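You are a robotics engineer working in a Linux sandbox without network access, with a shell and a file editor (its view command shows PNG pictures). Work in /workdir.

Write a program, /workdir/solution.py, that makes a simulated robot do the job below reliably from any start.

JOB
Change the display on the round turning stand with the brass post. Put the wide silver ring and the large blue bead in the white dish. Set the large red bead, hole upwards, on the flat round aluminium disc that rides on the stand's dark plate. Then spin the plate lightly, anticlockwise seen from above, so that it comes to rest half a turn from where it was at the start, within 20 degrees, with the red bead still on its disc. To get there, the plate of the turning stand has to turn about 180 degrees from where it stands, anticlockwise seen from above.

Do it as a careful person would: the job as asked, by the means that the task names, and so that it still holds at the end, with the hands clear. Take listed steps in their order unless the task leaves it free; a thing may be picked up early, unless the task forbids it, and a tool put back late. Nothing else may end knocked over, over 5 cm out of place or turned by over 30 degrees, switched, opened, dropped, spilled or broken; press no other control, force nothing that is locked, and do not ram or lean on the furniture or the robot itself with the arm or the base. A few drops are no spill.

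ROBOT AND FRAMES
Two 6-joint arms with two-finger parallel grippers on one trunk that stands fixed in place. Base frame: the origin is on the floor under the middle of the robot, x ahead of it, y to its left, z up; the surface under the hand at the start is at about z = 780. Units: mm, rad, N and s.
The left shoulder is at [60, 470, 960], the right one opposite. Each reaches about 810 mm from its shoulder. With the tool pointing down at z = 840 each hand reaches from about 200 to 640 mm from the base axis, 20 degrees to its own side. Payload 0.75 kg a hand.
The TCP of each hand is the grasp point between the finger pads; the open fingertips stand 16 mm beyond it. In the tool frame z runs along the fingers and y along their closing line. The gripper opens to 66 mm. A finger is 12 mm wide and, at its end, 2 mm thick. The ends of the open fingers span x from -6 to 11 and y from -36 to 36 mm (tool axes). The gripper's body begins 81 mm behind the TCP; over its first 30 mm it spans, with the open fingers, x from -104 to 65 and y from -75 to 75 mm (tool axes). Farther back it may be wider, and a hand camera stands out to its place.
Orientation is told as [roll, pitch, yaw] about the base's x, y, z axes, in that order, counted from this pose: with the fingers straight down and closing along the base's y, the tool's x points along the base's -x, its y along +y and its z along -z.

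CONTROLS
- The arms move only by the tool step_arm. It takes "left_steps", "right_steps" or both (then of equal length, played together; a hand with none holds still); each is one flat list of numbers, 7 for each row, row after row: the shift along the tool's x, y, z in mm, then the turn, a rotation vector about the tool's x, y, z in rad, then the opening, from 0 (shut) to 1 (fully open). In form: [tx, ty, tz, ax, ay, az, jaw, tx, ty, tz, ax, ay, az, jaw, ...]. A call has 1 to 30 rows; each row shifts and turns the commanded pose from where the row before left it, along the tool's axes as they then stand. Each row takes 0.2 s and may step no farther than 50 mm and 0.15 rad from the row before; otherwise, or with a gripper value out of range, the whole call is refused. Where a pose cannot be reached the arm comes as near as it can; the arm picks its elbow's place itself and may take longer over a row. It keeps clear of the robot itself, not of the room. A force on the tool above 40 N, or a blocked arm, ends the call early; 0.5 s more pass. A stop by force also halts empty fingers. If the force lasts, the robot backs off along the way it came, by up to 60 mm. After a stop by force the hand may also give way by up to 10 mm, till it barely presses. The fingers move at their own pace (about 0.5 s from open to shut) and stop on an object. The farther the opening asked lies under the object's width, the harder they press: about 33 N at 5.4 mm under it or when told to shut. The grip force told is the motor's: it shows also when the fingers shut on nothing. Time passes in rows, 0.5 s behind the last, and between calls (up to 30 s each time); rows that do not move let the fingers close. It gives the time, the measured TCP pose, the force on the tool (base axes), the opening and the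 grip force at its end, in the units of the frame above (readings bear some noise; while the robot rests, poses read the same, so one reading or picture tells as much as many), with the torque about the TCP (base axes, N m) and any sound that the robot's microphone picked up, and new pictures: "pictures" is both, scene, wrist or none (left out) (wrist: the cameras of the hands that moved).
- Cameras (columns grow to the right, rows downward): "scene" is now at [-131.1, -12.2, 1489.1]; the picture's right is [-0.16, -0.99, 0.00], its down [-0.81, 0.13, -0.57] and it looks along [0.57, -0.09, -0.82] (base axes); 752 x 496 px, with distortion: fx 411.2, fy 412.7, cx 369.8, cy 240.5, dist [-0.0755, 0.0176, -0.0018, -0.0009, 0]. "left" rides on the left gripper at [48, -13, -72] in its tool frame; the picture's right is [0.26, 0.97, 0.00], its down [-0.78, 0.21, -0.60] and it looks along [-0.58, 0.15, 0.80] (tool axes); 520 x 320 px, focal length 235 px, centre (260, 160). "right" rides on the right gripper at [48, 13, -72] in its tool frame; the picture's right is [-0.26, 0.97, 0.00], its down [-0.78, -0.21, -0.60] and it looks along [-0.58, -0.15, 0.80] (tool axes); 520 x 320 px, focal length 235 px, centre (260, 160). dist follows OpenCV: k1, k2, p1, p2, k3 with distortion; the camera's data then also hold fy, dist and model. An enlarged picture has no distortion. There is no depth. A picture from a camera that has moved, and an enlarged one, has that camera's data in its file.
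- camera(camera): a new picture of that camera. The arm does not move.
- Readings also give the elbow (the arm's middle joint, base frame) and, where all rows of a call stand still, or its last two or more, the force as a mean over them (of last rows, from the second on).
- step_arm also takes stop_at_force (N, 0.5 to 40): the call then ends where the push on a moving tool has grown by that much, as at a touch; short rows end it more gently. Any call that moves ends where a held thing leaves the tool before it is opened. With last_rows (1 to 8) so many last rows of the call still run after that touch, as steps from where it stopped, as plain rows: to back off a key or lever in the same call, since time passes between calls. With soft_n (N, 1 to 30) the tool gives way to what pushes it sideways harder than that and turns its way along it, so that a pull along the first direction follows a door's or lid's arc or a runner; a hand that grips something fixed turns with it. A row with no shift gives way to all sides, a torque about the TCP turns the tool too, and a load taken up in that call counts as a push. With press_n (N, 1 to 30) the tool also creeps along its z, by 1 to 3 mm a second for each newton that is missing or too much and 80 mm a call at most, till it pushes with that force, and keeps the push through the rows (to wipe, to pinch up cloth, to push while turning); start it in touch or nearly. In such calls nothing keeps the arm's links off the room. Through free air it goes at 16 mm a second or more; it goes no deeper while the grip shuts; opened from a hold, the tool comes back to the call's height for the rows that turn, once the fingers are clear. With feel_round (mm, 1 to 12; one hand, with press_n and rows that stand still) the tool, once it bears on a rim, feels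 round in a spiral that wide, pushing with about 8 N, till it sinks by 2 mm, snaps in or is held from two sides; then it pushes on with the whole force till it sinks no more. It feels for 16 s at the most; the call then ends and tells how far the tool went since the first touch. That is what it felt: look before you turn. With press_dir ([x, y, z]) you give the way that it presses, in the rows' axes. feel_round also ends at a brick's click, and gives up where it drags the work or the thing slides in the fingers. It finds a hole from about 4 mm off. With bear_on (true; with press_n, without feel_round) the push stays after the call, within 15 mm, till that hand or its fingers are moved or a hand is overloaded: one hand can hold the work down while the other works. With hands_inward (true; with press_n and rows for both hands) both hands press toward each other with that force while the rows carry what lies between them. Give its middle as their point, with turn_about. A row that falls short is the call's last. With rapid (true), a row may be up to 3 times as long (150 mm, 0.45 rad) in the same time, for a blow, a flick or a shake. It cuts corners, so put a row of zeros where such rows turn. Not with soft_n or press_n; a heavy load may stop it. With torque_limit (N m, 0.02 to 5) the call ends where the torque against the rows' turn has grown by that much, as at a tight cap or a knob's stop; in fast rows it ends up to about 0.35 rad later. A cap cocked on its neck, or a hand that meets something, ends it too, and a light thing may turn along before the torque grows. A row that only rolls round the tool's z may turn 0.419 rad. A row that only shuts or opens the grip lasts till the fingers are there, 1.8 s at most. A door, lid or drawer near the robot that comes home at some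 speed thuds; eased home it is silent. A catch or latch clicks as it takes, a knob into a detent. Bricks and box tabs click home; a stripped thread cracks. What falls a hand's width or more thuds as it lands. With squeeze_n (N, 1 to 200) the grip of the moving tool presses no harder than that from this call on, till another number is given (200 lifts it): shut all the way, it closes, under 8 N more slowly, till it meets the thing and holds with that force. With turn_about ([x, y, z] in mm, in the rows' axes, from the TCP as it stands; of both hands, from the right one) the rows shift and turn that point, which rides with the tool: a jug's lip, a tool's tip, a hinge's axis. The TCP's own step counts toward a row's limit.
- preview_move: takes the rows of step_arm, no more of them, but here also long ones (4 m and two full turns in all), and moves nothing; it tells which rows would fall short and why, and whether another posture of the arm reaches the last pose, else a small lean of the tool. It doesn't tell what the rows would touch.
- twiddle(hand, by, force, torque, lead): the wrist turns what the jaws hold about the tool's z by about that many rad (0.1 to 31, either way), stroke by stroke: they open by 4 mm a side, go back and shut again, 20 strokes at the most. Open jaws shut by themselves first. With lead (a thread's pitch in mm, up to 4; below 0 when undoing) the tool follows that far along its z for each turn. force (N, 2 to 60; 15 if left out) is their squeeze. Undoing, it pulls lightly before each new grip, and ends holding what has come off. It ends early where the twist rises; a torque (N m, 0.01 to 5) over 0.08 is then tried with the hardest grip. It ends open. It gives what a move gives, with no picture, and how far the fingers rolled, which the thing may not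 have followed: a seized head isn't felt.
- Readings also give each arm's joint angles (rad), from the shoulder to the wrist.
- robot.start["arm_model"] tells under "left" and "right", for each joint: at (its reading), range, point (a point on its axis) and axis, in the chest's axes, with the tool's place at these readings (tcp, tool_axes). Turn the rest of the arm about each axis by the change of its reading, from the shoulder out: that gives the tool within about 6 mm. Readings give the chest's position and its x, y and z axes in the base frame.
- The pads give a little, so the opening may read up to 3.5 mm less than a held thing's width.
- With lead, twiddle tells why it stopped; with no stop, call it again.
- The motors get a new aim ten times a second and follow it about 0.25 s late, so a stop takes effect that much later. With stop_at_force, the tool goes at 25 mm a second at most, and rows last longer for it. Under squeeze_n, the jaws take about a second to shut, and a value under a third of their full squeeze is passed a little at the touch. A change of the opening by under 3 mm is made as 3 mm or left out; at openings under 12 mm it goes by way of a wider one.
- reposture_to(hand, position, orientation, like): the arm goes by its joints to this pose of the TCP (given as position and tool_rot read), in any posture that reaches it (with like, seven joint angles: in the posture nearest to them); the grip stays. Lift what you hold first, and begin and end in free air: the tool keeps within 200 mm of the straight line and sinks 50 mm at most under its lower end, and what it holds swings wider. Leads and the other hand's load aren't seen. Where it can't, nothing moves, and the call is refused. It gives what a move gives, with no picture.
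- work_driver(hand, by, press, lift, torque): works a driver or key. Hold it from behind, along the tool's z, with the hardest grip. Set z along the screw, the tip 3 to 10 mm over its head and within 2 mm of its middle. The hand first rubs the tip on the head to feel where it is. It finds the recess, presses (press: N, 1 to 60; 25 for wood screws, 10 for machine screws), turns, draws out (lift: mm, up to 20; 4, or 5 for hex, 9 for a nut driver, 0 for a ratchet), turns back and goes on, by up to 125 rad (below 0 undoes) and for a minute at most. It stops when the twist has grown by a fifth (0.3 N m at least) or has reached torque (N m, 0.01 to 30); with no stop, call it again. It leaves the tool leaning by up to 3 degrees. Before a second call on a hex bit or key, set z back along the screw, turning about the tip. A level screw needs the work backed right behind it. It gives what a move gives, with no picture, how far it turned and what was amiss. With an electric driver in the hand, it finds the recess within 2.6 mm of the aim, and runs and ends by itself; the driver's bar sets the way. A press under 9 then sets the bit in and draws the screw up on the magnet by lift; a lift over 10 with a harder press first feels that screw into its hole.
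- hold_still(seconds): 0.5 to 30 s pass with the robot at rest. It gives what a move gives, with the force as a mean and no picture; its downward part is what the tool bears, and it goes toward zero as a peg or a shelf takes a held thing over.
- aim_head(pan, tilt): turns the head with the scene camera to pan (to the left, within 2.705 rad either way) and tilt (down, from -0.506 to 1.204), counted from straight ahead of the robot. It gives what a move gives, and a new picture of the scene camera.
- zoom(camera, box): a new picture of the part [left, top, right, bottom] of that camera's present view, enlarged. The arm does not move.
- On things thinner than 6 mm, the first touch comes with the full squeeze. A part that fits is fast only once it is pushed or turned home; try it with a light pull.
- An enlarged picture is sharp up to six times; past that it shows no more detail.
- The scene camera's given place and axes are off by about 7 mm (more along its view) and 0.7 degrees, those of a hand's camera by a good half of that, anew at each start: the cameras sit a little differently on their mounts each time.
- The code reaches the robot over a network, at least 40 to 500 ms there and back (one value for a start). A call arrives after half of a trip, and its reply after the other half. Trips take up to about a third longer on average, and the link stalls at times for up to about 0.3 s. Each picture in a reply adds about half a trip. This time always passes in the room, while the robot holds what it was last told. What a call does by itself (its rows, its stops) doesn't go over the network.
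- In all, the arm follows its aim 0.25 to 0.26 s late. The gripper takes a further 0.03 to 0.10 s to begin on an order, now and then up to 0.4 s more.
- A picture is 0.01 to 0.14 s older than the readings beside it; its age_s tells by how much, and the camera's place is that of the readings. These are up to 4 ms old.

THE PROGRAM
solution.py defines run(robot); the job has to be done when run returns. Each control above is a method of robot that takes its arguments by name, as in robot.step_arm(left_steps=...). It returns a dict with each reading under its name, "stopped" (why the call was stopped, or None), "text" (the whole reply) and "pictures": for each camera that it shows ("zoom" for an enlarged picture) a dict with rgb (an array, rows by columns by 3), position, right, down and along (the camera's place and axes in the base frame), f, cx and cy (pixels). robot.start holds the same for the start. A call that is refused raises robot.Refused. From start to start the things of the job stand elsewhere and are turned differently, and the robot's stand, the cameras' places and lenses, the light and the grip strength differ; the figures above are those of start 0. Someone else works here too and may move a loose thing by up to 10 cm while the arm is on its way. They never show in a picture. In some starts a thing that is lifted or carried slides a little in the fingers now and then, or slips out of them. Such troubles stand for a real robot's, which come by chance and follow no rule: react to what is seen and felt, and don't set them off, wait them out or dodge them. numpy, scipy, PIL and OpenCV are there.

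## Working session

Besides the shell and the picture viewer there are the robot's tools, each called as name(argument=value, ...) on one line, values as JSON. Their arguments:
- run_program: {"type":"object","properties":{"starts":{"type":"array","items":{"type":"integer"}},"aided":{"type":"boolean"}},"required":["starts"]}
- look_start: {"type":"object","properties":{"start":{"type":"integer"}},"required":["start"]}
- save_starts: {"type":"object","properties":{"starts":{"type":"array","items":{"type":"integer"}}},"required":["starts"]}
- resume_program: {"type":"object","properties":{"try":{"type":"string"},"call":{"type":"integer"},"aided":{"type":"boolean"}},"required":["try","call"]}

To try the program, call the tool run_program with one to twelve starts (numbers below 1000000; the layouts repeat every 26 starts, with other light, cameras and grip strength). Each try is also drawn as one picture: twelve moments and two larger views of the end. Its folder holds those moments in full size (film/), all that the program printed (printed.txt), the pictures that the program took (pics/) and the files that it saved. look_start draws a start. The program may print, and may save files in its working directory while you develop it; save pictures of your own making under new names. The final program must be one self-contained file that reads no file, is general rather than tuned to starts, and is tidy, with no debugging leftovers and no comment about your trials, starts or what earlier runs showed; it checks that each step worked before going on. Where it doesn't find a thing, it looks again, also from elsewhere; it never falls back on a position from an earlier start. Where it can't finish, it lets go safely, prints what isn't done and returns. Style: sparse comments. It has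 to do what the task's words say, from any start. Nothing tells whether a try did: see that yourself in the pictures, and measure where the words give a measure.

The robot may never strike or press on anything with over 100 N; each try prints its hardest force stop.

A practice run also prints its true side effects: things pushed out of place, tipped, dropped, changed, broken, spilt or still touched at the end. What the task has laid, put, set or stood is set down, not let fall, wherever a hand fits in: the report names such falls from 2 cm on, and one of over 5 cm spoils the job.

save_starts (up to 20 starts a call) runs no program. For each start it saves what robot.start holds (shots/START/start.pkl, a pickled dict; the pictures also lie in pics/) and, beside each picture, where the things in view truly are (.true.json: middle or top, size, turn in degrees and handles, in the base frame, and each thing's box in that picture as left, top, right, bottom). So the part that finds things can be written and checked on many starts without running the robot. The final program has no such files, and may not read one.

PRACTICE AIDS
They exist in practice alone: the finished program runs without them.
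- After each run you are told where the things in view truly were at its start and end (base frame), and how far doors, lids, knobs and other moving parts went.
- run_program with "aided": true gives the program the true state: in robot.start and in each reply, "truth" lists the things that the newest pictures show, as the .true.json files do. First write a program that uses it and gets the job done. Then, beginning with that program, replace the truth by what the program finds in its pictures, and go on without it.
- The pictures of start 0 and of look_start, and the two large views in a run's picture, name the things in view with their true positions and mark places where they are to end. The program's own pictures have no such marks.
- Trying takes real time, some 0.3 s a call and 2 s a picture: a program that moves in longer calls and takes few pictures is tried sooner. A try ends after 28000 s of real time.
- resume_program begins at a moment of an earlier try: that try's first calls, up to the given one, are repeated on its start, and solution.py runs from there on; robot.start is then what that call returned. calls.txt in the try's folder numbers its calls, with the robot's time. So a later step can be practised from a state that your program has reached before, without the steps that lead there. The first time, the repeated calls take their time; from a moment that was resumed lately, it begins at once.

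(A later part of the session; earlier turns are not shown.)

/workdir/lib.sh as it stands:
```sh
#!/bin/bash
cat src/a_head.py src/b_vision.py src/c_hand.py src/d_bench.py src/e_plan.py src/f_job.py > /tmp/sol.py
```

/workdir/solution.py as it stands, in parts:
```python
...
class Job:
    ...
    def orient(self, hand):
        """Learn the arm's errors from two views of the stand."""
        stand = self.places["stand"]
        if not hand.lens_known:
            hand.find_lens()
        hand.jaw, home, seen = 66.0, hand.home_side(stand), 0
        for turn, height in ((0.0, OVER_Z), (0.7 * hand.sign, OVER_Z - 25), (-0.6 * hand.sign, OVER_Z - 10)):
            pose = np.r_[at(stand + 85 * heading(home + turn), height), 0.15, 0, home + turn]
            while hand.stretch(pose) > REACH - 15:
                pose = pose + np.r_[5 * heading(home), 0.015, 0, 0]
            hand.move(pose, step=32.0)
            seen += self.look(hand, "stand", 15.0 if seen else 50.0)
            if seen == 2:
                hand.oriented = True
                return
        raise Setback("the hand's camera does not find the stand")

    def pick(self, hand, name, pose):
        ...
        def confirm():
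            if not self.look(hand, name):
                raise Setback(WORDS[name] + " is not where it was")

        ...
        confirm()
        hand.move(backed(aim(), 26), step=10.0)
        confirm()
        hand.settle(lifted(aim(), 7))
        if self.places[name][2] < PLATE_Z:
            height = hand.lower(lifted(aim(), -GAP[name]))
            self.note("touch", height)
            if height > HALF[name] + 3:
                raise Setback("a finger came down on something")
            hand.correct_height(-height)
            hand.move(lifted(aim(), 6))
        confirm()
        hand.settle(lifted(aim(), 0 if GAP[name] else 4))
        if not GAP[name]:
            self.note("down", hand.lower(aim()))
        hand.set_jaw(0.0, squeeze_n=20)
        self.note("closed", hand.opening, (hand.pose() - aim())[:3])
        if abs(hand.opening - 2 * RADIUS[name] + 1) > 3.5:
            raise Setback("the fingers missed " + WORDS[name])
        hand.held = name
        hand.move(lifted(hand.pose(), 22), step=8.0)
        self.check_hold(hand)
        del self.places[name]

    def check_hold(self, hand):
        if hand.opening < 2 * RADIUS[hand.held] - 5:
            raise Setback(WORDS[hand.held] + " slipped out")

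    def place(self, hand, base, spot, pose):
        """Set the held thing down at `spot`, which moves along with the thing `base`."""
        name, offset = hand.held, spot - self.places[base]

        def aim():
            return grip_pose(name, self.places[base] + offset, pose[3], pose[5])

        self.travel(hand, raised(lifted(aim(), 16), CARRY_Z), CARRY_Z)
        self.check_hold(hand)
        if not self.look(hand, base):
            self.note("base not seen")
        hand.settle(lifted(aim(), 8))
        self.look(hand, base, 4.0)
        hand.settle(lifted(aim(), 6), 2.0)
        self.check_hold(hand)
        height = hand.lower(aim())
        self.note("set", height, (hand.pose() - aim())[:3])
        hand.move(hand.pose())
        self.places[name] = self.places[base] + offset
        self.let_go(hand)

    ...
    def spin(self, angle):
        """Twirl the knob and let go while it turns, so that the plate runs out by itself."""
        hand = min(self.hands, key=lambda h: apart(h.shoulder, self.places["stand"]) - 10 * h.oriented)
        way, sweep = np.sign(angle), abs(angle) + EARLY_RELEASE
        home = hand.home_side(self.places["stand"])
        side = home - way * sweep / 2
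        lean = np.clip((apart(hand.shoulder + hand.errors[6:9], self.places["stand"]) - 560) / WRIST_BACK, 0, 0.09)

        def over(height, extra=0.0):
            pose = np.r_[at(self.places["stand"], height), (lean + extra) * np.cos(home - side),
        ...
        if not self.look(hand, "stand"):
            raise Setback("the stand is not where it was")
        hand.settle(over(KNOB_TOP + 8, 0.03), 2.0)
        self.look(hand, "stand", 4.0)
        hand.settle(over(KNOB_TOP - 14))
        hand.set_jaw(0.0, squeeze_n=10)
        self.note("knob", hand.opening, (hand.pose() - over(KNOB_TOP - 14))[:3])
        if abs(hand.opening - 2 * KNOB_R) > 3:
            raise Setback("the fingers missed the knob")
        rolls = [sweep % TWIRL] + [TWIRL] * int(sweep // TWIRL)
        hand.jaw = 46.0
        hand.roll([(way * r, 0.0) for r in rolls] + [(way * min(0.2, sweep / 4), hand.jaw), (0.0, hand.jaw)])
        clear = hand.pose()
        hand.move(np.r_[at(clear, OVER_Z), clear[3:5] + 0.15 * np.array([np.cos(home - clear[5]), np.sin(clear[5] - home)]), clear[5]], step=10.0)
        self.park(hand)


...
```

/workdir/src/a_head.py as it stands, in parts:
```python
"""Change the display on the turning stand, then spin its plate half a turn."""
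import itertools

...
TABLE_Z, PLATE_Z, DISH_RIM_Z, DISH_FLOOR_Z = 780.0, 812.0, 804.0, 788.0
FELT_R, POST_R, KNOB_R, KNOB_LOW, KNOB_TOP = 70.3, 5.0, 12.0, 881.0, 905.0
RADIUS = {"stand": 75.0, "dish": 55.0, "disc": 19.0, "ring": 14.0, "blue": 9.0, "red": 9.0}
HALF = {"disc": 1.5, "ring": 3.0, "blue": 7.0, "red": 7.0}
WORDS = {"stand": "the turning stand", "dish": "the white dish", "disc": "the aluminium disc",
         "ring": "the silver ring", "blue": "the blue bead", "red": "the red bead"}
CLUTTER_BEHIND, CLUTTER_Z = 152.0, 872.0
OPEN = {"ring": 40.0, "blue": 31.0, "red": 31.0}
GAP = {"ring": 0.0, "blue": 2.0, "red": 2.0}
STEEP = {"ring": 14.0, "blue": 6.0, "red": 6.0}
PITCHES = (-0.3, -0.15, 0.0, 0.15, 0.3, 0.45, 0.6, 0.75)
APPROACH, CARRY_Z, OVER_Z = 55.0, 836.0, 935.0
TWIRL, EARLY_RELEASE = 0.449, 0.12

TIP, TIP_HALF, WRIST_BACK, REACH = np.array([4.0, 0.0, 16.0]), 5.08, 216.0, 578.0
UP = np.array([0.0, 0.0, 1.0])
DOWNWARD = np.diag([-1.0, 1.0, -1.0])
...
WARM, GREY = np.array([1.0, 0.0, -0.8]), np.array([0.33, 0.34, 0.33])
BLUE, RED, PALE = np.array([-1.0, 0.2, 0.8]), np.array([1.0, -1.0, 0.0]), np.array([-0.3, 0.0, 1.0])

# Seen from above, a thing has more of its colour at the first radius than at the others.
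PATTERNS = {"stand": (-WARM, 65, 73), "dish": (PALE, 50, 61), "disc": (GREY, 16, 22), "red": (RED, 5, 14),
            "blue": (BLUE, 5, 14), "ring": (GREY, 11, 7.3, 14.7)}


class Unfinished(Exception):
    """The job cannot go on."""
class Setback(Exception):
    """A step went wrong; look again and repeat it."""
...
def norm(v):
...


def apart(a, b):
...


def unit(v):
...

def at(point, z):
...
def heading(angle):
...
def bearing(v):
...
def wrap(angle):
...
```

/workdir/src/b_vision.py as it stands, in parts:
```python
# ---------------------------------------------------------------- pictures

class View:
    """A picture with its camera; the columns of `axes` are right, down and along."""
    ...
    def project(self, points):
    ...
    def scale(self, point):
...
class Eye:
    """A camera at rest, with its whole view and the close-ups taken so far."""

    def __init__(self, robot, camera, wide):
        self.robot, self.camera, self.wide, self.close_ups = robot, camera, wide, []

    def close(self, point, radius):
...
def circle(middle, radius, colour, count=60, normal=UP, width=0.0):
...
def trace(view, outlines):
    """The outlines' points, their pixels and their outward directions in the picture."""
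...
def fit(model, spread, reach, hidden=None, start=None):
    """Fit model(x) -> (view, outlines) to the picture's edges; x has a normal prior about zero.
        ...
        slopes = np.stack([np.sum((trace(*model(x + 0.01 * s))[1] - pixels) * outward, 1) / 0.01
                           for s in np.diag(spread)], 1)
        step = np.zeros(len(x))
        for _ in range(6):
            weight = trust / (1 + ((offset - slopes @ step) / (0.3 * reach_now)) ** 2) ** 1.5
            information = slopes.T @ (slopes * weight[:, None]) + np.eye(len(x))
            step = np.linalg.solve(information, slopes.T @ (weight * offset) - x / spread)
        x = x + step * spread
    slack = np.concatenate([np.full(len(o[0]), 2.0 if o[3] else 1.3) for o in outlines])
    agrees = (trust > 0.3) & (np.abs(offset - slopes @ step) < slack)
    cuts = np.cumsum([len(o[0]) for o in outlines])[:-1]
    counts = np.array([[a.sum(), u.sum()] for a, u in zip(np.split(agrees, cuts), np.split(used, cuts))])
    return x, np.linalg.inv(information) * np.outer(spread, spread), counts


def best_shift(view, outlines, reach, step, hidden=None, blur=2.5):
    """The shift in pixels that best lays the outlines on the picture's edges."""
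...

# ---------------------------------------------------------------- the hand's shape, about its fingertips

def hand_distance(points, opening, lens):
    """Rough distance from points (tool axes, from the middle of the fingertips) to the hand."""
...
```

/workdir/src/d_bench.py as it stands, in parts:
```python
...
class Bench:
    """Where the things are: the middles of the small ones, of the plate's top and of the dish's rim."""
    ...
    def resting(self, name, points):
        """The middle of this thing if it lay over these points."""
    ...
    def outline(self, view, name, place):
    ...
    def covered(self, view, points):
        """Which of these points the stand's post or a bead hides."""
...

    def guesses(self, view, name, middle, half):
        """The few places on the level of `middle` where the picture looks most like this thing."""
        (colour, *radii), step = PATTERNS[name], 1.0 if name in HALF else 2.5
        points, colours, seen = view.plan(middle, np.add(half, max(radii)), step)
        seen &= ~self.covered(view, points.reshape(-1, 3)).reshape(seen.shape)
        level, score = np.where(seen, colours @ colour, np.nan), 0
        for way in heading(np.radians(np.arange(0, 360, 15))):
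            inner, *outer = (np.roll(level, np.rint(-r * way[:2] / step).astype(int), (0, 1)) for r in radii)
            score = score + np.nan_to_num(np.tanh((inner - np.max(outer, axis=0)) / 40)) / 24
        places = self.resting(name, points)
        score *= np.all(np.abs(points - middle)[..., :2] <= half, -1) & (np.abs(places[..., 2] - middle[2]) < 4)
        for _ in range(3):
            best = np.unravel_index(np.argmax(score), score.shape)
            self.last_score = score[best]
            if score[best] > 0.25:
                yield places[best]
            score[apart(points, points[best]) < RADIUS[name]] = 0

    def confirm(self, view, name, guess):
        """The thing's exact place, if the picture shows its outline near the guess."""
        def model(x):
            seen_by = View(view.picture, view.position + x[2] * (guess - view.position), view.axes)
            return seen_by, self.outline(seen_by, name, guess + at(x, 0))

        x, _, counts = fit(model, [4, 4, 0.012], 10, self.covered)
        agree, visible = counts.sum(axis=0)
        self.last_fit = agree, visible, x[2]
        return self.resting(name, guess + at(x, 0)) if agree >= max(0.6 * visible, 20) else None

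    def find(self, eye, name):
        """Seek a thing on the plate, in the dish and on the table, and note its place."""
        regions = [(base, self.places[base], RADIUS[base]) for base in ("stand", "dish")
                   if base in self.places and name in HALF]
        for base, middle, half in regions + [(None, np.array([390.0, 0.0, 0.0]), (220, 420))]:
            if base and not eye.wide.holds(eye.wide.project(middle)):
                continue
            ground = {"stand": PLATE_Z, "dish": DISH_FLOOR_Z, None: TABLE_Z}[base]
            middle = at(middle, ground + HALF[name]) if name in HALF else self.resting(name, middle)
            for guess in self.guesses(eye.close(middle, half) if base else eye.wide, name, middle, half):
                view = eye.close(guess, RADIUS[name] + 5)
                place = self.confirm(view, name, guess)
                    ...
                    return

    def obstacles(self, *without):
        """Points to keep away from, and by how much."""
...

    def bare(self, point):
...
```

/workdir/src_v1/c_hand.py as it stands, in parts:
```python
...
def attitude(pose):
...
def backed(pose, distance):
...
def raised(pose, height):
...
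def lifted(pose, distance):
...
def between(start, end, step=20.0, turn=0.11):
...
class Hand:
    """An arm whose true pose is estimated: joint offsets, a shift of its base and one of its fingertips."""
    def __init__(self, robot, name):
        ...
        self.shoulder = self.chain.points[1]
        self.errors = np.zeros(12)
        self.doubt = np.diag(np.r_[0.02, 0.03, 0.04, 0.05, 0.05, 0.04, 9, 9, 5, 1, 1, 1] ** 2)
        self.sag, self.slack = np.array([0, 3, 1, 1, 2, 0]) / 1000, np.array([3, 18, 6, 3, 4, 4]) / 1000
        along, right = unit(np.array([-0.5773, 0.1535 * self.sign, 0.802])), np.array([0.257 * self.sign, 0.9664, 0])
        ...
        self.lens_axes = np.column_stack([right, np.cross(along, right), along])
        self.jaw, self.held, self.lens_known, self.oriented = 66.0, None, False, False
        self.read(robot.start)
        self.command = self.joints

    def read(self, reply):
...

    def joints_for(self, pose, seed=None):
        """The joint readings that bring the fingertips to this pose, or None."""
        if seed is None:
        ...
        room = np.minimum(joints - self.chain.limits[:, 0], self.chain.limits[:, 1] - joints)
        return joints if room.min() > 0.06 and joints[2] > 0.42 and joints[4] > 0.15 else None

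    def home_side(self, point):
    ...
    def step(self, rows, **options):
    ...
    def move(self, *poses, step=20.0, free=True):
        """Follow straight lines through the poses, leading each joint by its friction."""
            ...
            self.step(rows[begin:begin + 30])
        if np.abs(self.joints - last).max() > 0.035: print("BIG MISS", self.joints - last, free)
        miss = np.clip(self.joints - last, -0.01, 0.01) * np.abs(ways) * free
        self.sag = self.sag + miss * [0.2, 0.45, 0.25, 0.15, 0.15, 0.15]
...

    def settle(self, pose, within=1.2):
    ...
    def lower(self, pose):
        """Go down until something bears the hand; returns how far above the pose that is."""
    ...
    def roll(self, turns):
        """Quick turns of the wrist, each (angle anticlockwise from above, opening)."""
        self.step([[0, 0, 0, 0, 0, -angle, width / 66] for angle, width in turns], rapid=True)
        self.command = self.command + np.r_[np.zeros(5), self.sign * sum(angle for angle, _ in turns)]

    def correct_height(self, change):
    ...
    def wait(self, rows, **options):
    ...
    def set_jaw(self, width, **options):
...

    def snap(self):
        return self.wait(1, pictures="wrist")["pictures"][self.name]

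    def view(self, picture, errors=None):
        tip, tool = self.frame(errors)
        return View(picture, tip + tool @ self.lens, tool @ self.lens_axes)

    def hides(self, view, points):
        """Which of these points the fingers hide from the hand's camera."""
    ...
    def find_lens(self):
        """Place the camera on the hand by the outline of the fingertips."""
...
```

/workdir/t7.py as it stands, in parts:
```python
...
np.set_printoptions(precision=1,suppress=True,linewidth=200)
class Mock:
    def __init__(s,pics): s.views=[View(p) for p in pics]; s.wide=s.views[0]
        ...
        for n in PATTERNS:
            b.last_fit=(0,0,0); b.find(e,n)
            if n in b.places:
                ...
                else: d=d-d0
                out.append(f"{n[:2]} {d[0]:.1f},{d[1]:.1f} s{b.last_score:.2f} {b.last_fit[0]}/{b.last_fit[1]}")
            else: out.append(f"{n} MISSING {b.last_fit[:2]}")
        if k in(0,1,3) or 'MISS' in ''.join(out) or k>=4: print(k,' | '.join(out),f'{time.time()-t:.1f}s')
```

View /workdir/pics/m.png

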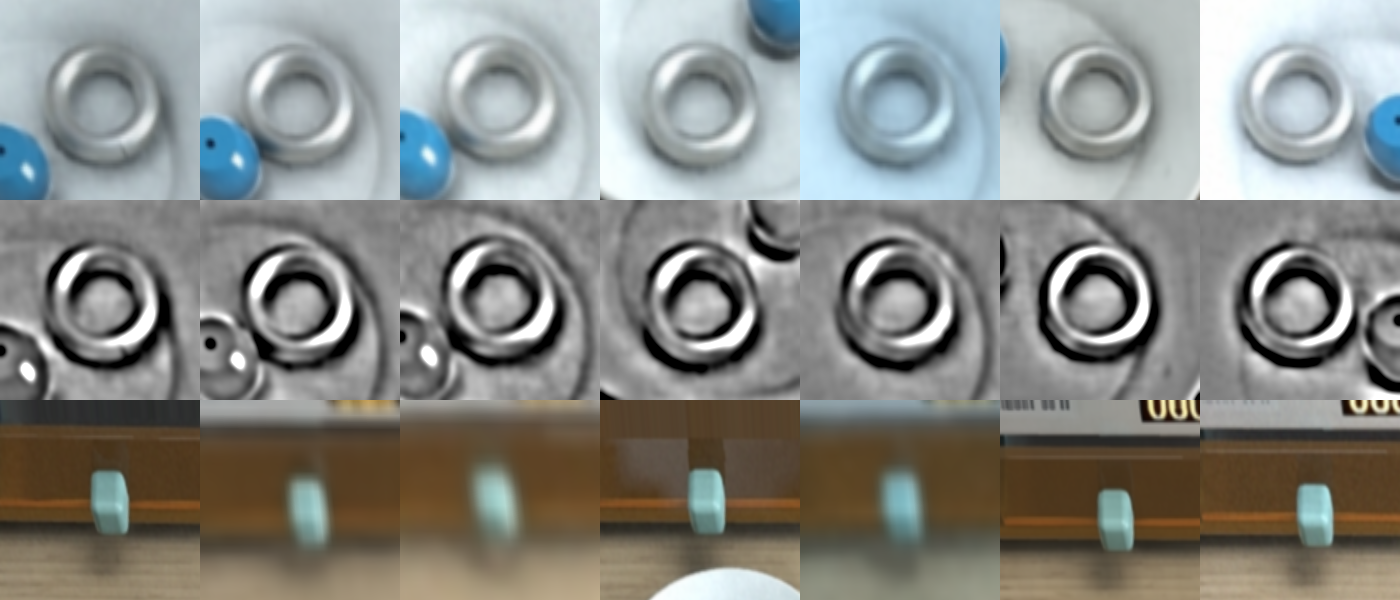

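```bash
cd /workdir && python - <<'E'
a=open('src/a_head.py').read()
a=a.replace('''# Seen from above, a thing has more of its colour at the first radius than at the others.
PATTERNS = {"stand": (-WARM, 65, 73), "dish": (PALE, 50, 61), "disc": (GREY, 16, 22), "red": (RED, 5, 14),
            "blue": (BLUE, 5, 14), "ring": (GREY, 11, 7.3, 14.7)}
''','''# Seen from above, a thing has more of its colour at the first radius than at the others.
PATTERNS = {"stand": (-WARM, 65, 73), "dish": (PALE, 50, 61), "disc": (GREY, 16, 22), "red": (RED, 5, 14),
            "blue": (BLUE, 5, 14), "ring": (3 * GREY, 11, 7.3, 14.7)}
''')
a=a.replace('''STEEP = {''','''HELD = {"ring": (23.5, 31.0), "blue": (11.0, 20.5), "red": (11.0, 20.5)}
STEEP = {''')
a=a.replace('''TWIRL, EARLY_RELEASE = 0.449, 0.12
''','''TWIRL, EARLY_RELEASE = 0.449, 0.12
TURN, TURN_TOLERANCE = np.pi, np.radians(14)
HEAD_POSES = ((0.0, 0.95), (0.25, 1.05), (-0.25, 0.85))
''')
open('src/a_head.py','w').write(a)

b=open('src/b_vision.py').read()
b=b.replace('''    def __init__(self, robot, camera, wide):
        self.robot, self.camera, self.wide, self.close_ups = robot, camera, wide, []
''','''    def __init__(self, robot, camera, wide, hidden):
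        self.robot, self.camera, self.wide, self.hidden, self.close_ups = robot, camera, wide, hidden, []
''')
b=b.replace('''    slack = np.concatenate([np.full(len(o[0]), 2.0 if o[3] else 1.3) for o in outlines])
''','''    slack = np.concatenate([np.full(len(o[0]), max(2.0 if o[3] else 1.3, 0.8 * view.scale(o[0][0]))) for o in outlines])
''')
b=b.replace('''# ---------------------------------------------------------------- the hand's shape''','''def hole_direction(view, middle):
    """The direction of the dark spot on a red bead, or None if none shows."""
    toward = unit(view.position - middle)
    grid = np.stack(np.meshgrid(*[np.arange(-0.96, 0.97, 0.04)] * 2), -1).reshape(-1, 2)
    grid = grid[norm(grid) < 0.95]
    across = unit(np.cross(UP + 1e-3, toward))
    ways = grid @ [across, np.cross(toward, across)] + np.sqrt(1 - norm(grid) ** 2)[:, None] * toward
    spots = middle + HALF["red"] * ways
    around = np.array([circle(spot, 2.8, None, 8, way)[0] for spot, way in zip(spots, ways)])
    shade = view.colours(view.project(spots))[:, 0] / (view.colours(view.project(around))[..., 0].min(axis=1) + 1)
    return ways[np.argmin(shade)] if shade.min() < 0.75 else None


# ---------------------------------------------------------------- the hand's shape''')
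open('src/b_vision.py','w').write(b)

c=open('src/c_hand.py').read()
c=c.replace('''        self.errors = np.zeros(12)
        self.doubt = np.diag(np.r_[0.02, 0.03, 0.04, 0.05, 0.05, 0.04, 9, 9, 5, 1, 1, 1] ** 2)
''','')
c=c.replace('''        self.jaw, self.held, self.lens_known, self.oriented = 66.0, None, False, False
        self.read(robot.start)
        self.command = self.joints
''','''        self.jaw, self.held, self.lens_known = 66.0, None, False
        self.forget()
        self.read(robot.start)
        self.command = self.joints

    def forget(self):
        self.errors, self.sightings = np.zeros(12), 0
        self.doubt = np.diag(np.r_[0.02, 0.03, 0.04, 0.05, 0.05, 0.04, 11, 11, 5, 1, 1, 1] ** 2)
''')
c=c.replace('''    def joints_for(self, pose, seed=None):
        """The joint readings that bring the fingertips to this pose, or None."""''','''    def joints_for(self, pose, seed=None, margin=0.0):
        """The joint readings that bring the fingertips to this pose, clear of limits and singular postures."""''')
c=c.replace('''        return joints if room.min() > 0.06 and joints[2] > 0.42 and joints[4] > 0.15 else None
''','''        return joints if min(room.min(), joints[2] - 0.3, joints[4] - 0.03) > margin else None

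    def follows(self, poses, margin):
        joints = None
        for pose in poses:
            joints = self.joints_for(pose, joints, margin)
            if joints is None:
                return False
        return True
''')
c=c.replace('''        if np.abs(self.joints - last).max() > 0.035: print("BIG MISS", self.joints - last, free)
''','')
c=c.replace('''    def snap(self):
        return self.wait(1, pictures="wrist")["pictures"][self.name]
''','''    def snap(self):
        return self.wait(1, pictures="wrist")["pictures"][self.name]

    def holds(self, name):
        return HELD[name][0] < self.opening < HELD[name][1]
''')
open('src/c_hand.py','w').write(c)

d=open('src/d_bench.py').read()
i=d.index('    def guesses('); j=d.index('    def obstacles(')
d=d[:i]+'''    def guesses(self, view, name, middle, half):
        """The few places on the level of `middle` where the picture looks most like this thing."""
        (colour, *radii), step = PATTERNS[name], 1.0 if name in HALF else 2.5
        points, colours, seen = view.plan(middle, np.add(half, max(radii)), step)
        seen &= ~self.covered(view, points.reshape(-1, 3)).reshape(seen.shape)
        level, score, count = np.where(seen, colours @ colour, np.nan), 0, 4
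        for way in heading(np.radians(np.arange(0, 360, 15))):
            inner, *outer = (np.roll(level, np.rint(-r * way[:2] / step).astype(int), (0, 1)) for r in radii)
            likeness = np.tanh((inner - np.max(outer, axis=0)) / 40)
            score, count = score + np.nan_to_num(likeness), count + np.isfinite(likeness)
        places = self.resting(name, points)
        valid = np.all(np.abs(points - middle)[..., :2] <= half, -1) & (np.abs(places[..., 2] - middle[2]) < 4)
        score = score / count * valid
        for _ in range(3):
            best = np.unravel_index(np.argmax(score), score.shape)
            if score[best] > 0.4:
                yield places[best]
            score[apart(points, points[best]) < RADIUS[name]] = 0

    def confirm(self, eye, name, guess):
        """Note the thing's exact place if a close-up shows its outline near the guess."""
        view = eye.close(guess, RADIUS[name] + 5)

        def model(x):
            seen_by = View(view.picture, view.position + x[2] * (guess - view.position), view.axes)
            return seen_by, self.outline(seen_by, name, guess + at(x, 0))

        x, _, counts = fit(model, [4, 4, 0.012], 10, eye.hidden)
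        agree, visible = counts.sum(axis=0)
        if agree < max(0.6 * visible, 20):
            return False
        if name == "red":
            hole = hole_direction(view, guess + at(x, 0))
            if hole is None and visible < 46:
                return False
            # A hole that does not show lies across the view.
            self.hole = unit(np.cross(UP, view.position - guess)) if hole is None else hole
        self.places[name] = self.resting(name, guess + at(x, 0))
        return True

    def find(self, eye, name):
        """Seek a thing on the plate, in the dish and on the table."""
        for base, ground in (("stand", PLATE_Z), ("dish", DISH_FLOOR_Z)):
            if name in HALF and base in self.places and eye.wide.holds(eye.wide.project(self.places[base])):
                middle, half = at(self.places[base], ground + HALF[name]), RADIUS[base]
                if any(self.confirm(eye, name, g) for g in self.guesses(eye.close(middle, half), name, middle, half)):
                    return True
        near, far = 160.0, self.places["stand"][0] + CLUTTER_BEHIND if "stand" in self.places else 650.0
        middle = np.array([(near + far) / 2, 0.0, 0.0])
        middle = at(middle, TABLE_Z + HALF[name]) if name in HALF else self.resting(name, middle)
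        return any(self.confirm(eye, name, g) for g in self.guesses(eye.wide, name, middle, ((far - near) / 2, 420)))

    def find_missing(self, eye):
        for name in self.missing():
            self.find(eye, name)

    def missing(self):
        return [name for name in PATTERNS if name not in self.places]

    def lying(self, name):
        return name == "red" and abs(self.hole[2]) < np.cos(0.5)

    def in_place(self, name):
        base, reach = ("disc", 10) if name == "red" else ("dish", 42)
        return name in self.places and self.near(self.places[name], base, reach) and not self.lying(name)

'''+d[j:]
open('src/d_bench.py','w').write(d)
E
cat > src/e_plan.py <<'E'


# ---------------------------------------------------------------- planning

Transfer = collections.namedtuple("Transfer", "merit hand name take base spot leave")


def grip_pose(name, middle, pitch, side):
    """The pose that takes a thing between the fingertips, their lower corners just over its ground."""
    above = HALF[name] - GAP[name] - TIP_HALF * abs(np.sin(pitch))
    aside = above * np.tan(pitch) + (8 - HALF[name]) * np.sin(pitch)
    return np.r_[middle - above * UP - aside * heading(side), pitch, 0, side]


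def room(hand, poses, opening, obstacles):
    """The least room that the hand has in these poses."""
    points, margins = obstacles
    poses = np.array(poses)
    close = apart(points[:, None], poses[:, :3]).min(axis=1) < 170
    if not close.any():
        return 100.0
    local = np.array([(points[close] - pose[:3]) @ attitude(pose) for pose in poses])
    return float((hand_distance(local, opening, hand.lens)[0] - margins[close]).min())


def grips(hand, name, middle, obstacles, pitches, sides=None):
    """For each pitch, the best (merit, pose) that takes or leaves the thing at this place."""
    home, best = hand.home_side(middle), {}
    turns = np.radians(np.arange(-150, 151, 15)) if sides is None else wrap(np.array(sides) - home)
    for pitch, turn in itertools.product(pitches, turns):
        pose = grip_pose(name, middle, pitch, home + turn)
        way = [pose, lifted(pose, 22), backed(pose, 30), backed(pose, APPROACH)]
        stretch = max(hand.stretch(p) for p in way)
        if stretch > REACH or abs(turn) > 2.7:
            continue
        space = room(hand, way, OPEN[name], obstacles)
        merit = min(space, 7) - 0.4 * abs(turn) - 0.04 * max(stretch - 540, 0) - STEEP[name] * (pitch - 0.1) ** 2
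        if space > 0 and merit > best.get(pitch, (-np.inf,))[0] and hand.follows([pose, way[-1]], 0.12):
            best[pitch] = merit, pose
    return best


def route(hand, start, goal, obstacles, low, opening, carrying):
    """Poses that lead round the post from start to goal, not under the height `low` on the way; or None."""
    first, last = raised(start, low), raised(goal, low)
    mean, post, detours = (first + last) / 2, obstacles[0][0], [[]]
    for angle, reach, like in itertools.product(np.radians(np.arange(0, 360, 30)), (80, 130), (first, mean, last)):
        detours.append([np.r_[at(post + reach * heading(angle), mean[2]), like[3:]]])
    if not carrying:
        detours += [[raised(mean, OVER_Z)], [raised(first, OVER_Z), raised(last, OVER_Z)]]
    wanted = min(min(room(hand, [p], opening, obstacles) for p in (first, last)) + 1, 14)
    best, best_merit = None, -np.inf
    for way in sorted(([first] + detour + [last] for detour in detours), key=length):
        if wanted - 0.01 * length(way) < best_merit + 0.3:
            break
        poses = [p for a, b in zip(way, way[1:]) for p in between(a, b, 12.0)]
        if max(hand.stretch(p) for p in poses) < REACH + 12:
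            space = min(room(hand, poses, opening, obstacles), wanted)
            merit = space - 0.01 * length(way)
            if space > min(wanted - 3, 2) and merit > best_merit and hand.follows(poses, 0.06):
                best, best_merit = way + [goal], merit
    return best


def length(way):
    return norm(np.diff(way, axis=0)[:, :3]).sum()


def transfers(bench, hand, name):
    """The ways in which this hand can bring a thing to its goal, or at least nearer to it."""
    place, stand = bench.places[name], bench.places["stand"]
    if bench.lying(name):
        goals = [("stand", place)]
    elif name == "red":
        goals = [("disc", bench.places["disc"])]
    else:
        goals = [("dish", bench.places["dish"] + (27.5 - RADIUS[name]) * heading(a))
                 for a in np.radians(np.arange(0, 360, 45))]
    relays = [stand + 118 * heading(a) for a in np.radians(np.arange(105, 256, 25))]
    relays = [("stand", spot) for spot in relays if bench.bare(spot) and apart(spot, place) > 40]
    pitches, sides = PITCHES, None
    if bench.lying(name):
        pitches, sides = (-0.45,) + PITCHES, bearing(bench.hole) + np.array([0, np.pi])
    takes = grips(hand, name, place, bench.obstacles(name), pitches, sides)
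    for index, (base, spot) in enumerate(goals + relays if takes else []):
        spot = bench.resting(name, spot)
        leaves = grips(hand, name, spot, bench.obstacles(name, base), pitches)
        for (one, take), (other, leave) in itertools.product(takes.values(), leaves.values()):
            merit = min(one, other) + 0.1 * (one + other)
            if index >= len(goals):
                merit -= 5 + 0.02 * apart(spot, goals[0][1]) + 10 * (place[2] < PLATE_Z)
            if bench.lying(name):
                upright = abs((attitude(leave) @ attitude(take).T @ bench.hole)[2])
                yield Transfer(merit - 20 * np.arccos(min(upright, 1)), hand, name, take, base, spot, leave)
            elif take[3] == leave[3]:
                yield Transfer(merit, hand, name, take, base, spot, leave)


def plan(bench, hands, names):
    options = [option for hand in hands for name in names for option in transfers(bench, hand, name)]
    for option in sorted(options, key=lambda option: -option.merit)[:40]:
        if route(option.hand, lifted(option.take, 22), lifted(option.leave, 16), bench.obstacles(option.name),
                 CARRY_Z, OPEN[option.name], True):
            return option
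    raise Setback("no hand can move " + WORDS[names[0]])
E
cat > src/f_job.py <<'E'


# ---------------------------------------------------------------- the job

class Job:
    def __init__(self, robot):
        self.robot, self.bench = robot, Bench()
        self.places = self.bench.places
        self.hands = [Hand(robot, name) for name in ("left", "right")]
        self.head_poses = collections.deque(HEAD_POSES)
        self.riders, self.turned, self.spun = {}, 0.0, 0.0

    def travel(self, hand, goal, low):
        way = route(hand, hand.pose(), goal, self.bench.obstacles(hand.held), low, max(hand.opening, hand.jaw),
                    hand.held)
        if way is None:
            raise Setback("no free way is within reach")
        hand.move(*way, step=22.0 if hand.held else 32.0)

    def park(self, hand):
        pose, goal = hand.pose(), np.array([280, 340 * hand.sign, 960, 0.3, 0, np.pi])
        if pose[2] < OVER_Z - 10 and "stand" in self.places:
            self.travel(hand, goal, CARRY_Z + 15)
        elif norm(pose[:3] - goal[:3]) > 40:
            hand.move(goal, step=35.0)

    def hider(self, hand):
        return lambda view, points: hand.hides(view, points) | self.bench.covered(view, points)

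    def look(self, hand, target, leeway=8.0):
        """Fit the hand's errors and the target's place to a new picture; returns its view if it shows the target."""
        picture, root, bench, hidden = hand.snap(), np.linalg.cholesky(hand.doubt), self.bench, self.hider(hand)
        view = hand.view(picture)

        def shown(name):
            points, pixels = trace(view, bench.outline(view, name, self.places[name]))[:2]
            return np.sum(view.holds(pixels) & ((points - view.position) @ view.axes[:, 2] > 30)) > 12

        def vagueness(name):
            far = apart(self.places[name], self.places["stand"])
            return 0.3 if name == "stand" else 1.0 + 0.012 * far + 1.5 * (name == target)

        names = [target] + [name for name in self.places if name != target and shown(name)]
        spread = np.r_[np.ones(12), np.repeat([vagueness(name) for name in names], 2)]

        def model(x):
            seen_by = hand.view(picture, hand.errors + root @ x[:12])
            places = [self.places[name] + at(shift, 0) for name, shift in zip(names, x[12:].reshape(-1, 2))]
            return seen_by, [o for name, place in zip(names, places) for o in bench.outline(seen_by, name, place)]

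        def pixel(x):
            return model(x)[0].project(self.places[target] + at(x[12:], 0))

        own, x = len(bench.outline(view, target, self.places[target])), np.zeros(len(spread))
        slopes = np.stack([(pixel(0.01 * s) - pixel(x)) / 0.01 for s in np.diag(spread)], 1)
        reach = min(leeway * view.scale(self.places[target]), 100)
        shift = best_shift(view, model(x)[1][:own], reach, max(reach / 16, 1.0), hidden)
        x = spread * (slopes.T @ np.linalg.solve(slopes @ slopes.T + np.eye(2), shift))
        x, covariance, counts = fit(model, spread, 8, hidden, x)
        agree, visible = counts[:own].sum(axis=0)
        if agree < max(0.5 * visible, 12):
            return None
        hand.errors, hand.doubt = hand.errors + root @ x[:12], root @ covariance[:12, :12] @ root.T
        if target != "stand":
            self.places[target] = self.places[target] + at(x[12:], 0)
        return hand.view(picture)

    def confirm(self, hand, target, leeway=8.0):
        if self.look(hand, target, leeway) is None:
            raise Setback(WORDS[target] + " is not where it was")

    def scan(self, hand, seeking=False):
        """Look at the stand from several sides, to learn the arm's errors and to find what the head can't see."""
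        stand = self.places["stand"]
        home = hand.home_side(stand)
        for turn, height in ((-0.45, OVER_Z), (0.5, OVER_Z - 20), (-0.9, OVER_Z), (0.0, OVER_Z + 45)):
            if hand.sightings >= 2 and not (seeking and self.bench.missing()):
                return
            if not hand.lens_known:
                hand.find_lens()
            side = home + turn * hand.sign
            pose = np.r_[at(stand + 85 * heading(side), height), 0.15, 0, side]
            while hand.stretch(pose) > REACH - 15:
                pose = pose + np.r_[5 * heading(home), 0.015, 0, 0]
            hand.jaw = 66.0
            hand.move(pose, step=32.0)
            view = self.look(hand, "stand", 15.0 if hand.sightings else 55.0)
            if view is not None:
                hand.sightings += 1
                if seeking:
                    self.bench.find_missing(Eye(self.robot, hand.name, view, self.hider(hand)))
        if hand.sightings < 2:
            raise Setback("the hand's camera does not find the stand")

    def survey(self):
        """Find everything anew, with the head's camera and, where that isn't enough, with those of the hands."""
        pan, tilt = self.head_poses[0]
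        view = View(self.robot.aim_head(pan=pan, tilt=tilt)["pictures"]["scene"])
        self.places.clear()
        self.bench.find_missing(Eye(self.robot, "scene", view, self.bench.covered))
        for hand in sorted(self.hands, key=lambda hand: hand.sightings < 2):
            if self.bench.missing() and "stand" in self.places:
                self.scan(hand, seeking=True)
                self.park(hand)
        for name in ("stand", "dish", "disc", "red"):
            if name not in self.places:
                self.head_poses.rotate()
                raise Setback(WORDS[name] + " is not in sight")
        self.follow_plate()

    def follow_plate(self):
        """Add up how far the plate has turned, by the things that ride on it and have not been shifted."""
        stand = self.places["stand"]
        riders = {name: (place - stand)[:2] for name, place in self.places.items()
                  if name in HALF and place[2] > PLATE_Z}
        if "disc" not in riders:
            raise Unfinished("the disc is not on the plate")
        changes = [wrap(bearing(riders[name]) - bearing(self.riders[name]) - self.spun) for name in PATTERNS
                   if name in riders and name in self.riders and abs(norm(riders[name]) - norm(self.riders[name])) < 4]
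        self.turned += self.spun + next((change for change in changes if self.spun or abs(change) < 0.5), 0.0)
        self.riders, self.spun = riders, 0.0

    def pick(self, hand, name, pose):
        """Take the thing and lift it; returns where it lay."""
        def aim():
            return grip_pose(name, self.places[name], pose[3], pose[5])

        self.scan(hand)
        hand.jaw = OPEN[name]
        self.travel(hand, backed(aim(), APPROACH), CARRY_Z + 15)
        self.confirm(hand, name, 12.0)
        hand.move(backed(aim(), 26), step=10.0)
        self.confirm(hand, name)
        hand.settle(lifted(aim(), 7))
        if self.places[name][2] < TABLE_Z + 10:
            height = hand.lower(lifted(aim(), -GAP[name]))
            if height > HALF[name] + 3:
                raise Setback("a finger came down on something")
            hand.correct_height(-height)
            hand.move(lifted(aim(), 6))
        self.confirm(hand, name)
        hand.settle(lifted(aim(), 0 if GAP[name] else 4))
        if not GAP[name]:
            hand.lower(aim())
        hand.set_jaw(0.0, squeeze_n=20)
        if not hand.holds(name):
            raise Setback("the fingers missed " + WORDS[name])
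        hand.held = name
        hand.move(lifted(hand.pose(), 22), step=8.0)
        self.check_hold(hand)
        return self.places.pop(name)

    def check_hold(self, hand):
        if not hand.holds(hand.held):
            raise Setback(WORDS[hand.held] + " slipped out")

    def place(self, hand, base, spot, pose):
        """Set the held thing down at `spot`, which moves along with the thing `base`."""
        name, offset = hand.held, spot - self.places[base]

        def aim():
            return grip_pose(name, self.places[base] + offset, pose[3], pose[5])

        self.travel(hand, raised(lifted(aim(), 16), CARRY_Z), CARRY_Z)
        self.check_hold(hand)
        (self.look if base == "stand" else self.confirm)(hand, base, 10.0)
        hand.settle(lifted(aim(), 8))
        self.look(hand, base, 4.0)
        hand.settle(lifted(aim(), 6), 2.0)
        self.check_hold(hand)
        hand.lower(aim())
        hand.move(hand.pose())
        self.places[name] = self.places[base] + offset
        self.let_go(hand)

    def let_go(self, hand):
        hand.held = None
        if hand.jaw == 0:
            hand.set_jaw(hand.opening + 13.5)
        if hand.pose()[2] < OVER_Z - 10:
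            hand.move(backed(hand.pose(), 35), step=10.0)

    def transfer(self, names):
        _, hand, name, take, base, spot, leave = plan(self.bench, self.hands, names)
        origin = self.pick(hand, name, take)
        try:
            self.place(hand, base, spot, leave)
        except Setback:
            if hand.held:
                hand.wait(6)
                if hand.holds(name):
                    self.place(hand, "stand", origin, take)
            raise
        self.park(hand)

    def spin(self, angle):
        """Twirl the knob and let go while it turns, so that the plate runs out by itself."""
        stand = self.places["stand"]
        hand = min(self.hands, key=lambda hand: apart(hand.shoulder, stand) - 10 * (hand.sightings > 1))
        self.scan(hand)
        way, sweep, home = np.sign(angle), abs(angle) + EARLY_RELEASE, hand.home_side(stand)
        lean = np.clip((apart(hand.shoulder + hand.errors[6:9], stand) - 560) / WRIST_BACK, 0, 0.09)

        def over(height, extra=0.0, side=home - way * sweep / 2):
            pose = np.r_[at(stand, height), (lean + extra) * heading(side - home)[:2], side]
            return pose + np.r_[TIP[0] * attitude(pose)[:, 0], 0, 0, 0]

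        hand.jaw = 46.0
        hand.move(over(OVER_Z, 0.15), step=32.0)
        self.confirm(hand, "stand")
        hand.settle(over(KNOB_TOP + 8, 0.03), 2.0)
        self.look(hand, "stand", 4.0)
        hand.settle(over(KNOB_TOP - 14))
        hand.set_jaw(0.0, squeeze_n=10)
        if abs(hand.opening - 2 * KNOB_R) > 3:
            raise Setback("the fingers missed the knob")
        rolls = [sweep % TWIRL] + [TWIRL] * int(sweep // TWIRL)
        self.spun = angle
        hand.roll([(way * roll, 0.0) for roll in rolls] + [(way * min(0.2, sweep / 4), 46.0), (0.0, 46.0)])
        hand.move(over(OVER_Z, 0.15, hand.pose()[5]), step=10.0)
        self.park(hand)

    def withdraw(self):
        """Open the hands and get them clear, whatever has happened."""
        for hand in self.hands:
            for _ in range(3):
                try:
                    self.let_go(hand)
                    self.park(hand)
                    break
                except Setback as setback:
                    print("While drawing back:", setback)
            hand.forget()

    def advance(self):
        """Look, then take the next step; False when none is left."""
        self.survey()
        for names in (("ring", "blue"), ("red",)):
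            waiting = [name for name in names if name in self.places and not self.bench.in_place(name)]
            if waiting:
                self.transfer(waiting)
                return True
        if abs(TURN - self.turned) > TURN_TOLERANCE:
            self.spin(TURN - self.turned)
            return True
        return False

    def work(self):
        self.withdraw()
        for _ in range(20):
            try:
                if not self.advance():
                    return
            except Setback as setback:
                print("Looking again, because", setback)
                self.withdraw()
        raise Unfinished("too many steps went wrong")

    def undone(self):
        goals = {"ring": "in the dish", "blue": "in the dish", "red": "upright on the disc"}
        left = ["%s is not seen %s" % (WORDS[name], goals[name]) for name in goals if not self.bench.in_place(name)]
        if abs(TURN - self.turned) > TURN_TOLERANCE:
            left.append("the plate was last seen turned by %.0f degrees" % np.degrees(self.turned))
        return left


def run(robot):
    job = Job(robot)
    try:
        job.work()
    except (Unfinished, robot.Refused) as reason:
        print("Stopped, because", reason)
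        job.withdraw()
    left = job.undone()
    print("Not done: " + "; ".join(left) if left else "Done; the plate turned %.0f degrees." % np.degrees(job.turned))
E
python - <<'E'
a=open('/workdir/src/a_head.py').read().replace('import itertools','import collections\nimport itertools'); open('/workdir/src/a_head.py','w').write(a)
c=open('/workdir/src/c_hand.py').read()
c=c.replace('''        self.step([[0, 0, 0, 0, 0, -angle, width / 66] for angle, width in turns], rapid=True)
''','''        self.step([[0, 0, 0, 0, 0, -angle, width / 66] for angle, width in turns], rapid=True)
        self.jaw = turns[-1][1]
''')
open('/workdir/src/c_hand.py','w').write(c)
E
./lib.sh; cat t5.py; sed -i 's/^class Mock:/class Mock:\n    hidden=None/; s/b.last_fit=(0,0,0); b.find(e,n)/e.hidden=b.covered; b.find(e,n)/; s/ s{b.last_score:.2f} {b.last_fit\[0\]}\/{b.last_fit\[1\]}/{" %.0f"%np.degrees(np.arccos(b.hole[2])) if n=="red" else ""}/; s/ {b.last_fit\[:2\]}//' t7.py; python --version; python t7.py
```

```text
import pickle,json,numpy as np,time
import solution as S
np.set_printoptions(precision=2,suppress=True,linewidth=220)
NAMES={'wide silver ring':'ring','large blue ceramic bead':'blue','large red ceramic bead':'red','aluminium pendant blank':'disc','trinket dish':'dish','plate of the turning stand':'stand'}
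class R: pass
def setup(s):
    r=R(); r.start=pickle.load(open(f'shots/{s}/start.pkl','rb')); B=S.Bench(r); T={}
    for c in ['scene','left','right']:
        for t in json.load(open(f'shots/{s}/pics/000_{c}.true.json'))['things']:
            if t['name'] in NAMES: T[NAMES[t['name']]]=np.array(t['centre'])
    for n in ('stand','dish','disc','ring','blue','red'):
        if n in T: B.places[n]=B.resting(n,T[n])
    return B,[S.Hand(r,n) for n in('left','right')]
if __name__=='__main__':
  for s in range(26):
    B,H=setup(s); out=f'{s:2d} '; t=time.time()
    for n in('ring','blue','red'):
        if n not in B.places: out+=' none';continue
        ob=B.obstacles(n if n!='red' else 'disc'); out+=f' | {n}'
        for h in H:
            g=S.grips(h,n,B.places[n],B.obstacles(n),S.PITCHES)
            spots=[B.resting(n,B.places['disc'])] if n=='red' else [B.resting(n,B.places['dish']+14*S.heading(np.array(a))) for a in np.arange(4)*1.57]
            if n=='red':
                del B.places[n]; ob=B.obstacles('disc')
            best=(-99,None,None)
            for sp in spots:
                p=S.grips(h,n,sp,ob,list(g))
                for k in p:
                    m=min(g[k][0],p[k][0])
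                    if m>best[0]: best=(m,k,np.degrees(g[k][1][5]))
            out+=f" {h.name[0]}:"+(f'{best[0]:.1f}@{best[1]}/{best[2]:.0f}' if best[1] is not None else (f'(pick {max(v[0] for v in g.values()):.1f})' if g else '-'))
            if n=='red': B,_=setup(s); B.places.pop('ring',0);B.places.pop('blue',0)
        B.places.pop(n,0)
    print(out,round(time.time()-t,1))
Python 3.13.15
runs/012_start0/scene.pkl
0 st -1.9,-6.3 | di 3.3,1.3 | di -0.4,0.7 | re -2.0,-0.6 6 | bl -0.1,-1.6 | ri 0.0,-0.4 0.5s
1 st -2.0,-6.3 | di 3.6,1.9 | di -0.3,1.2 | re -2.1,-0.5 6 | bl -0.3,-1.8 | ri 2.1,0.5 0.5s
3 st -2.0,-6.3 | di 3.8,1.7 | di -0.8,0.3 | re -2.0,-0.7 6 | bl 4.4,1.8 | ring MISSING 0.8s
4 st -2.0,-6.3 | di 3.7,1.7 | di -0.1,1.2 | re 0.7,0.4 4 | bl 4.5,1.8 | ring MISSING 0.6s
runs/017_start1/scene.pkl
0 st -11.3,5.3 | di -0.9,-0.4 | di -0.3,-0.2 | re 0.4,-0.9 2 | bl -0.3,-0.8 | ri -0.9,-0.3 0.5s
1 st -11.3,5.3 | di -0.8,-0.4 | di -0.3,-0.1 | re 0.3,-0.7 5 | bl -0.3,-0.9 | ring MISSING 0.8s
2 st -11.3,5.3 | di -0.8,-0.4 | di -0.2,0.2 | re 0.3,-0.7 5 | bl -0.1,-0.7 | ring MISSING 1.0s
3 st -11.3,5.3 | di -0.8,-0.5 | di -0.2,0.2 | re 0.3,-0.7 2 | bl -0.1,0.2 | ring MISSING 0.8s
4 st -11.3,5.3 | di -0.8,-0.5 | di -0.5,-0.4 | re 1.0,-0.5 5 | bl -0.1,0.1 | ring MISSING 0.6s
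5 st -11.0,5.7 | di -1.1,-0.9 | di -0.9,-0.0 | re -0.5,-1.5 4 | bl -0.4,-0.3 | ri 108.9,-219.1 0.3s
runs/017_start11/scene.pkl
0 st 3.9,19.1 | di -3.2,2.6 | di -0.6,-0.6 | re 0.4,-2.0 5 | bl -0.4,-0.0 | ri 0.1,1.7 0.4s
1 st 4.0,19.1 | di -3.5,2.3 | di -0.6,-0.6 | re 0.6,-2.1 6 | bl -1.0,0.3 | ring MISSING 0.8s
2 st 4.0,19.1 | di -3.5,2.1 | di -0.6,-0.3 | re 0.4,-2.2 5 | bl -3.0,2.9 | ring MISSING 0.8s
3 st 4.1,19.2 | di -3.5,2.1 | di -0.7,-0.2 | re 0.4,-1.5 4 | bl -3.1,2.8 | ring MISSING 0.6s
4 st 4.3,19.8 | di -3.8,1.6 | di -0.5,-0.1 | red MISSING | bl -3.2,2.2 | ri 51.6,-222.8 0.6s
runs/017_start12/scene.pkl
0 st 7.5,-5.7 | di 2.1,2.3 | di -1.2,-0.2 | re -2.8,-1.4 5 | bl 0.4,-1.9 | ri -0.6,0.6 0.4s
1 st 7.7,-5.8 | di 1.9,2.4 | di -0.9,-0.2 | re -2.7,-1.0 6 | bl 0.9,-1.2 | ring MISSING 0.7s
2 st 7.7,-5.9 | di 1.9,2.4 | di -1.2,0.6 | re -2.9,-1.1 7 | bl 0.0,2.1 | ring MISSING 1.0s
3 st 7.7,-5.9 | di 2.0,2.4 | di -1.2,0.6 | re -2.7,-0.9 6 | bl 2.8,2.5 | ring MISSING 0.7s
4 st 7.7,-5.8 | di 2.0,2.4 | di -1.4,0.4 | re -0.2,-0.7 4 | bl 2.7,2.4 | ring MISSING 0.6s
5 st 7.9,-5.5 | di 1.8,2.1 | di -0.3,-0.6 | red MISSING | bl 2.6,2.1 | ring MISSING 0.8s
runs/017_start14/scene.pkl
0 st 0.0,-4.7 | di -2.1,2.2 | di -1.2,-0.4 | re 1.1,-3.1 5 | blue MISSING | ri -1.1,0.3 0.7s
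1 st 0.0,-4.7 | di -2.2,2.1 | di -0.9,-0.7 | re 1.1,-3.1 6 | blue MISSING | ring MISSING 1.0s
2 st 0.0,-4.7 | di -2.2,2.1 | di -1.7,-0.3 | re 0.9,-3.2 5 | bl 0.4,-0.4 | ring MISSING 0.8s
3 st 0.0,-4.7 | di -2.2,2.1 | di -1.7,-0.3 | re 0.9,-3.1 5 | bl 0.6,-1.0 | ring MISSING 0.8s
4 st 0.0,-4.7 | di -2.1,2.1 | di -1.7,0.1 | re 1.0,-3.1 5 | bl 0.9,-0.4 | ring MISSING 0.8s
5 st 0.0,-4.7 | di -2.1,2.1 | di -1.7,0.1 | re 0.9,-3.2 5 | bl -2.9,0.2 | ring MISSING 1.1s
6 st 0.0,-4.7 | di -2.2,2.1 | di -1.7,0.1 | re 0.9,-3.2 5 | bl -2.2,2.4 | ring MISSING 0.8s
7 st -0.0,-4.8 | di -2.1,2.1 | di -1.5,-0.5 | re -0.2,-1.1 5 | bl -2.2,2.4 | ring MISSING 0.6s
8 st 0.3,-4.5 | di -2.4,1.9 | di -0.7,-0.3 | red MISSING | bl -2.5,2.2 | ring MISSING 0.8s
runs/017_start3/scene.pkl
0 st -7.1,17.5 | di 2.5,-3.6 | di 0.4,-0.1 | re 0.9,4.4 2 | bl -1.5,0.8 | ri -1.8,-0.1 0.5s
1 st -6.9,17.4 | di 2.4,-3.4 | di 0.1,0.2 | re 0.7,4.5 2 | bl -1.5,1.0 | ri 0.8,-2.9 0.5s
3 st -6.9,17.4 | di 2.3,-3.7 | di 0.6,-0.3 | re 1.3,-0.2 2 | bl 1.6,-3.6 | ri 1.8,-3.2 0.3s
4 st -7.5,17.1 | di 3.0,-3.4 | di -0.3,0.4 | red MISSING | bl 2.2,-3.3 | ri 2.4,-2.9 0.4s
runs/017_start7/scene.pkl
0 st -9.0,1.5 | di 1.7,-0.7 | di 0.1,0.1 | re -0.1,1.5 3 | bl -0.3,-0.1 | ring MISSING 0.7s
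1 st -9.0,1.5 | di 1.8,-0.6 | di 0.3,0.0 | re -0.1,1.3 5 | bl -0.4,0.4 | ring MISSING 0.7s
2 st -9.0,1.5 | di 1.7,-0.7 | di 0.2,0.2 | re -0.1,1.7 2 | bl 1.2,-0.3 | ring MISSING 0.7s
3 st -9.0,1.5 | di 1.7,-0.7 | di 0.3,0.7 | re 0.4,-0.6 3 | bl 1.3,-0.3 | ring MISSING 0.6s
4 st -8.4,1.3 | di 1.2,-0.6 | di -1.9,0.7 | red MISSING | bl 0.7,-0.1 | ring MISSING 0.7s
```

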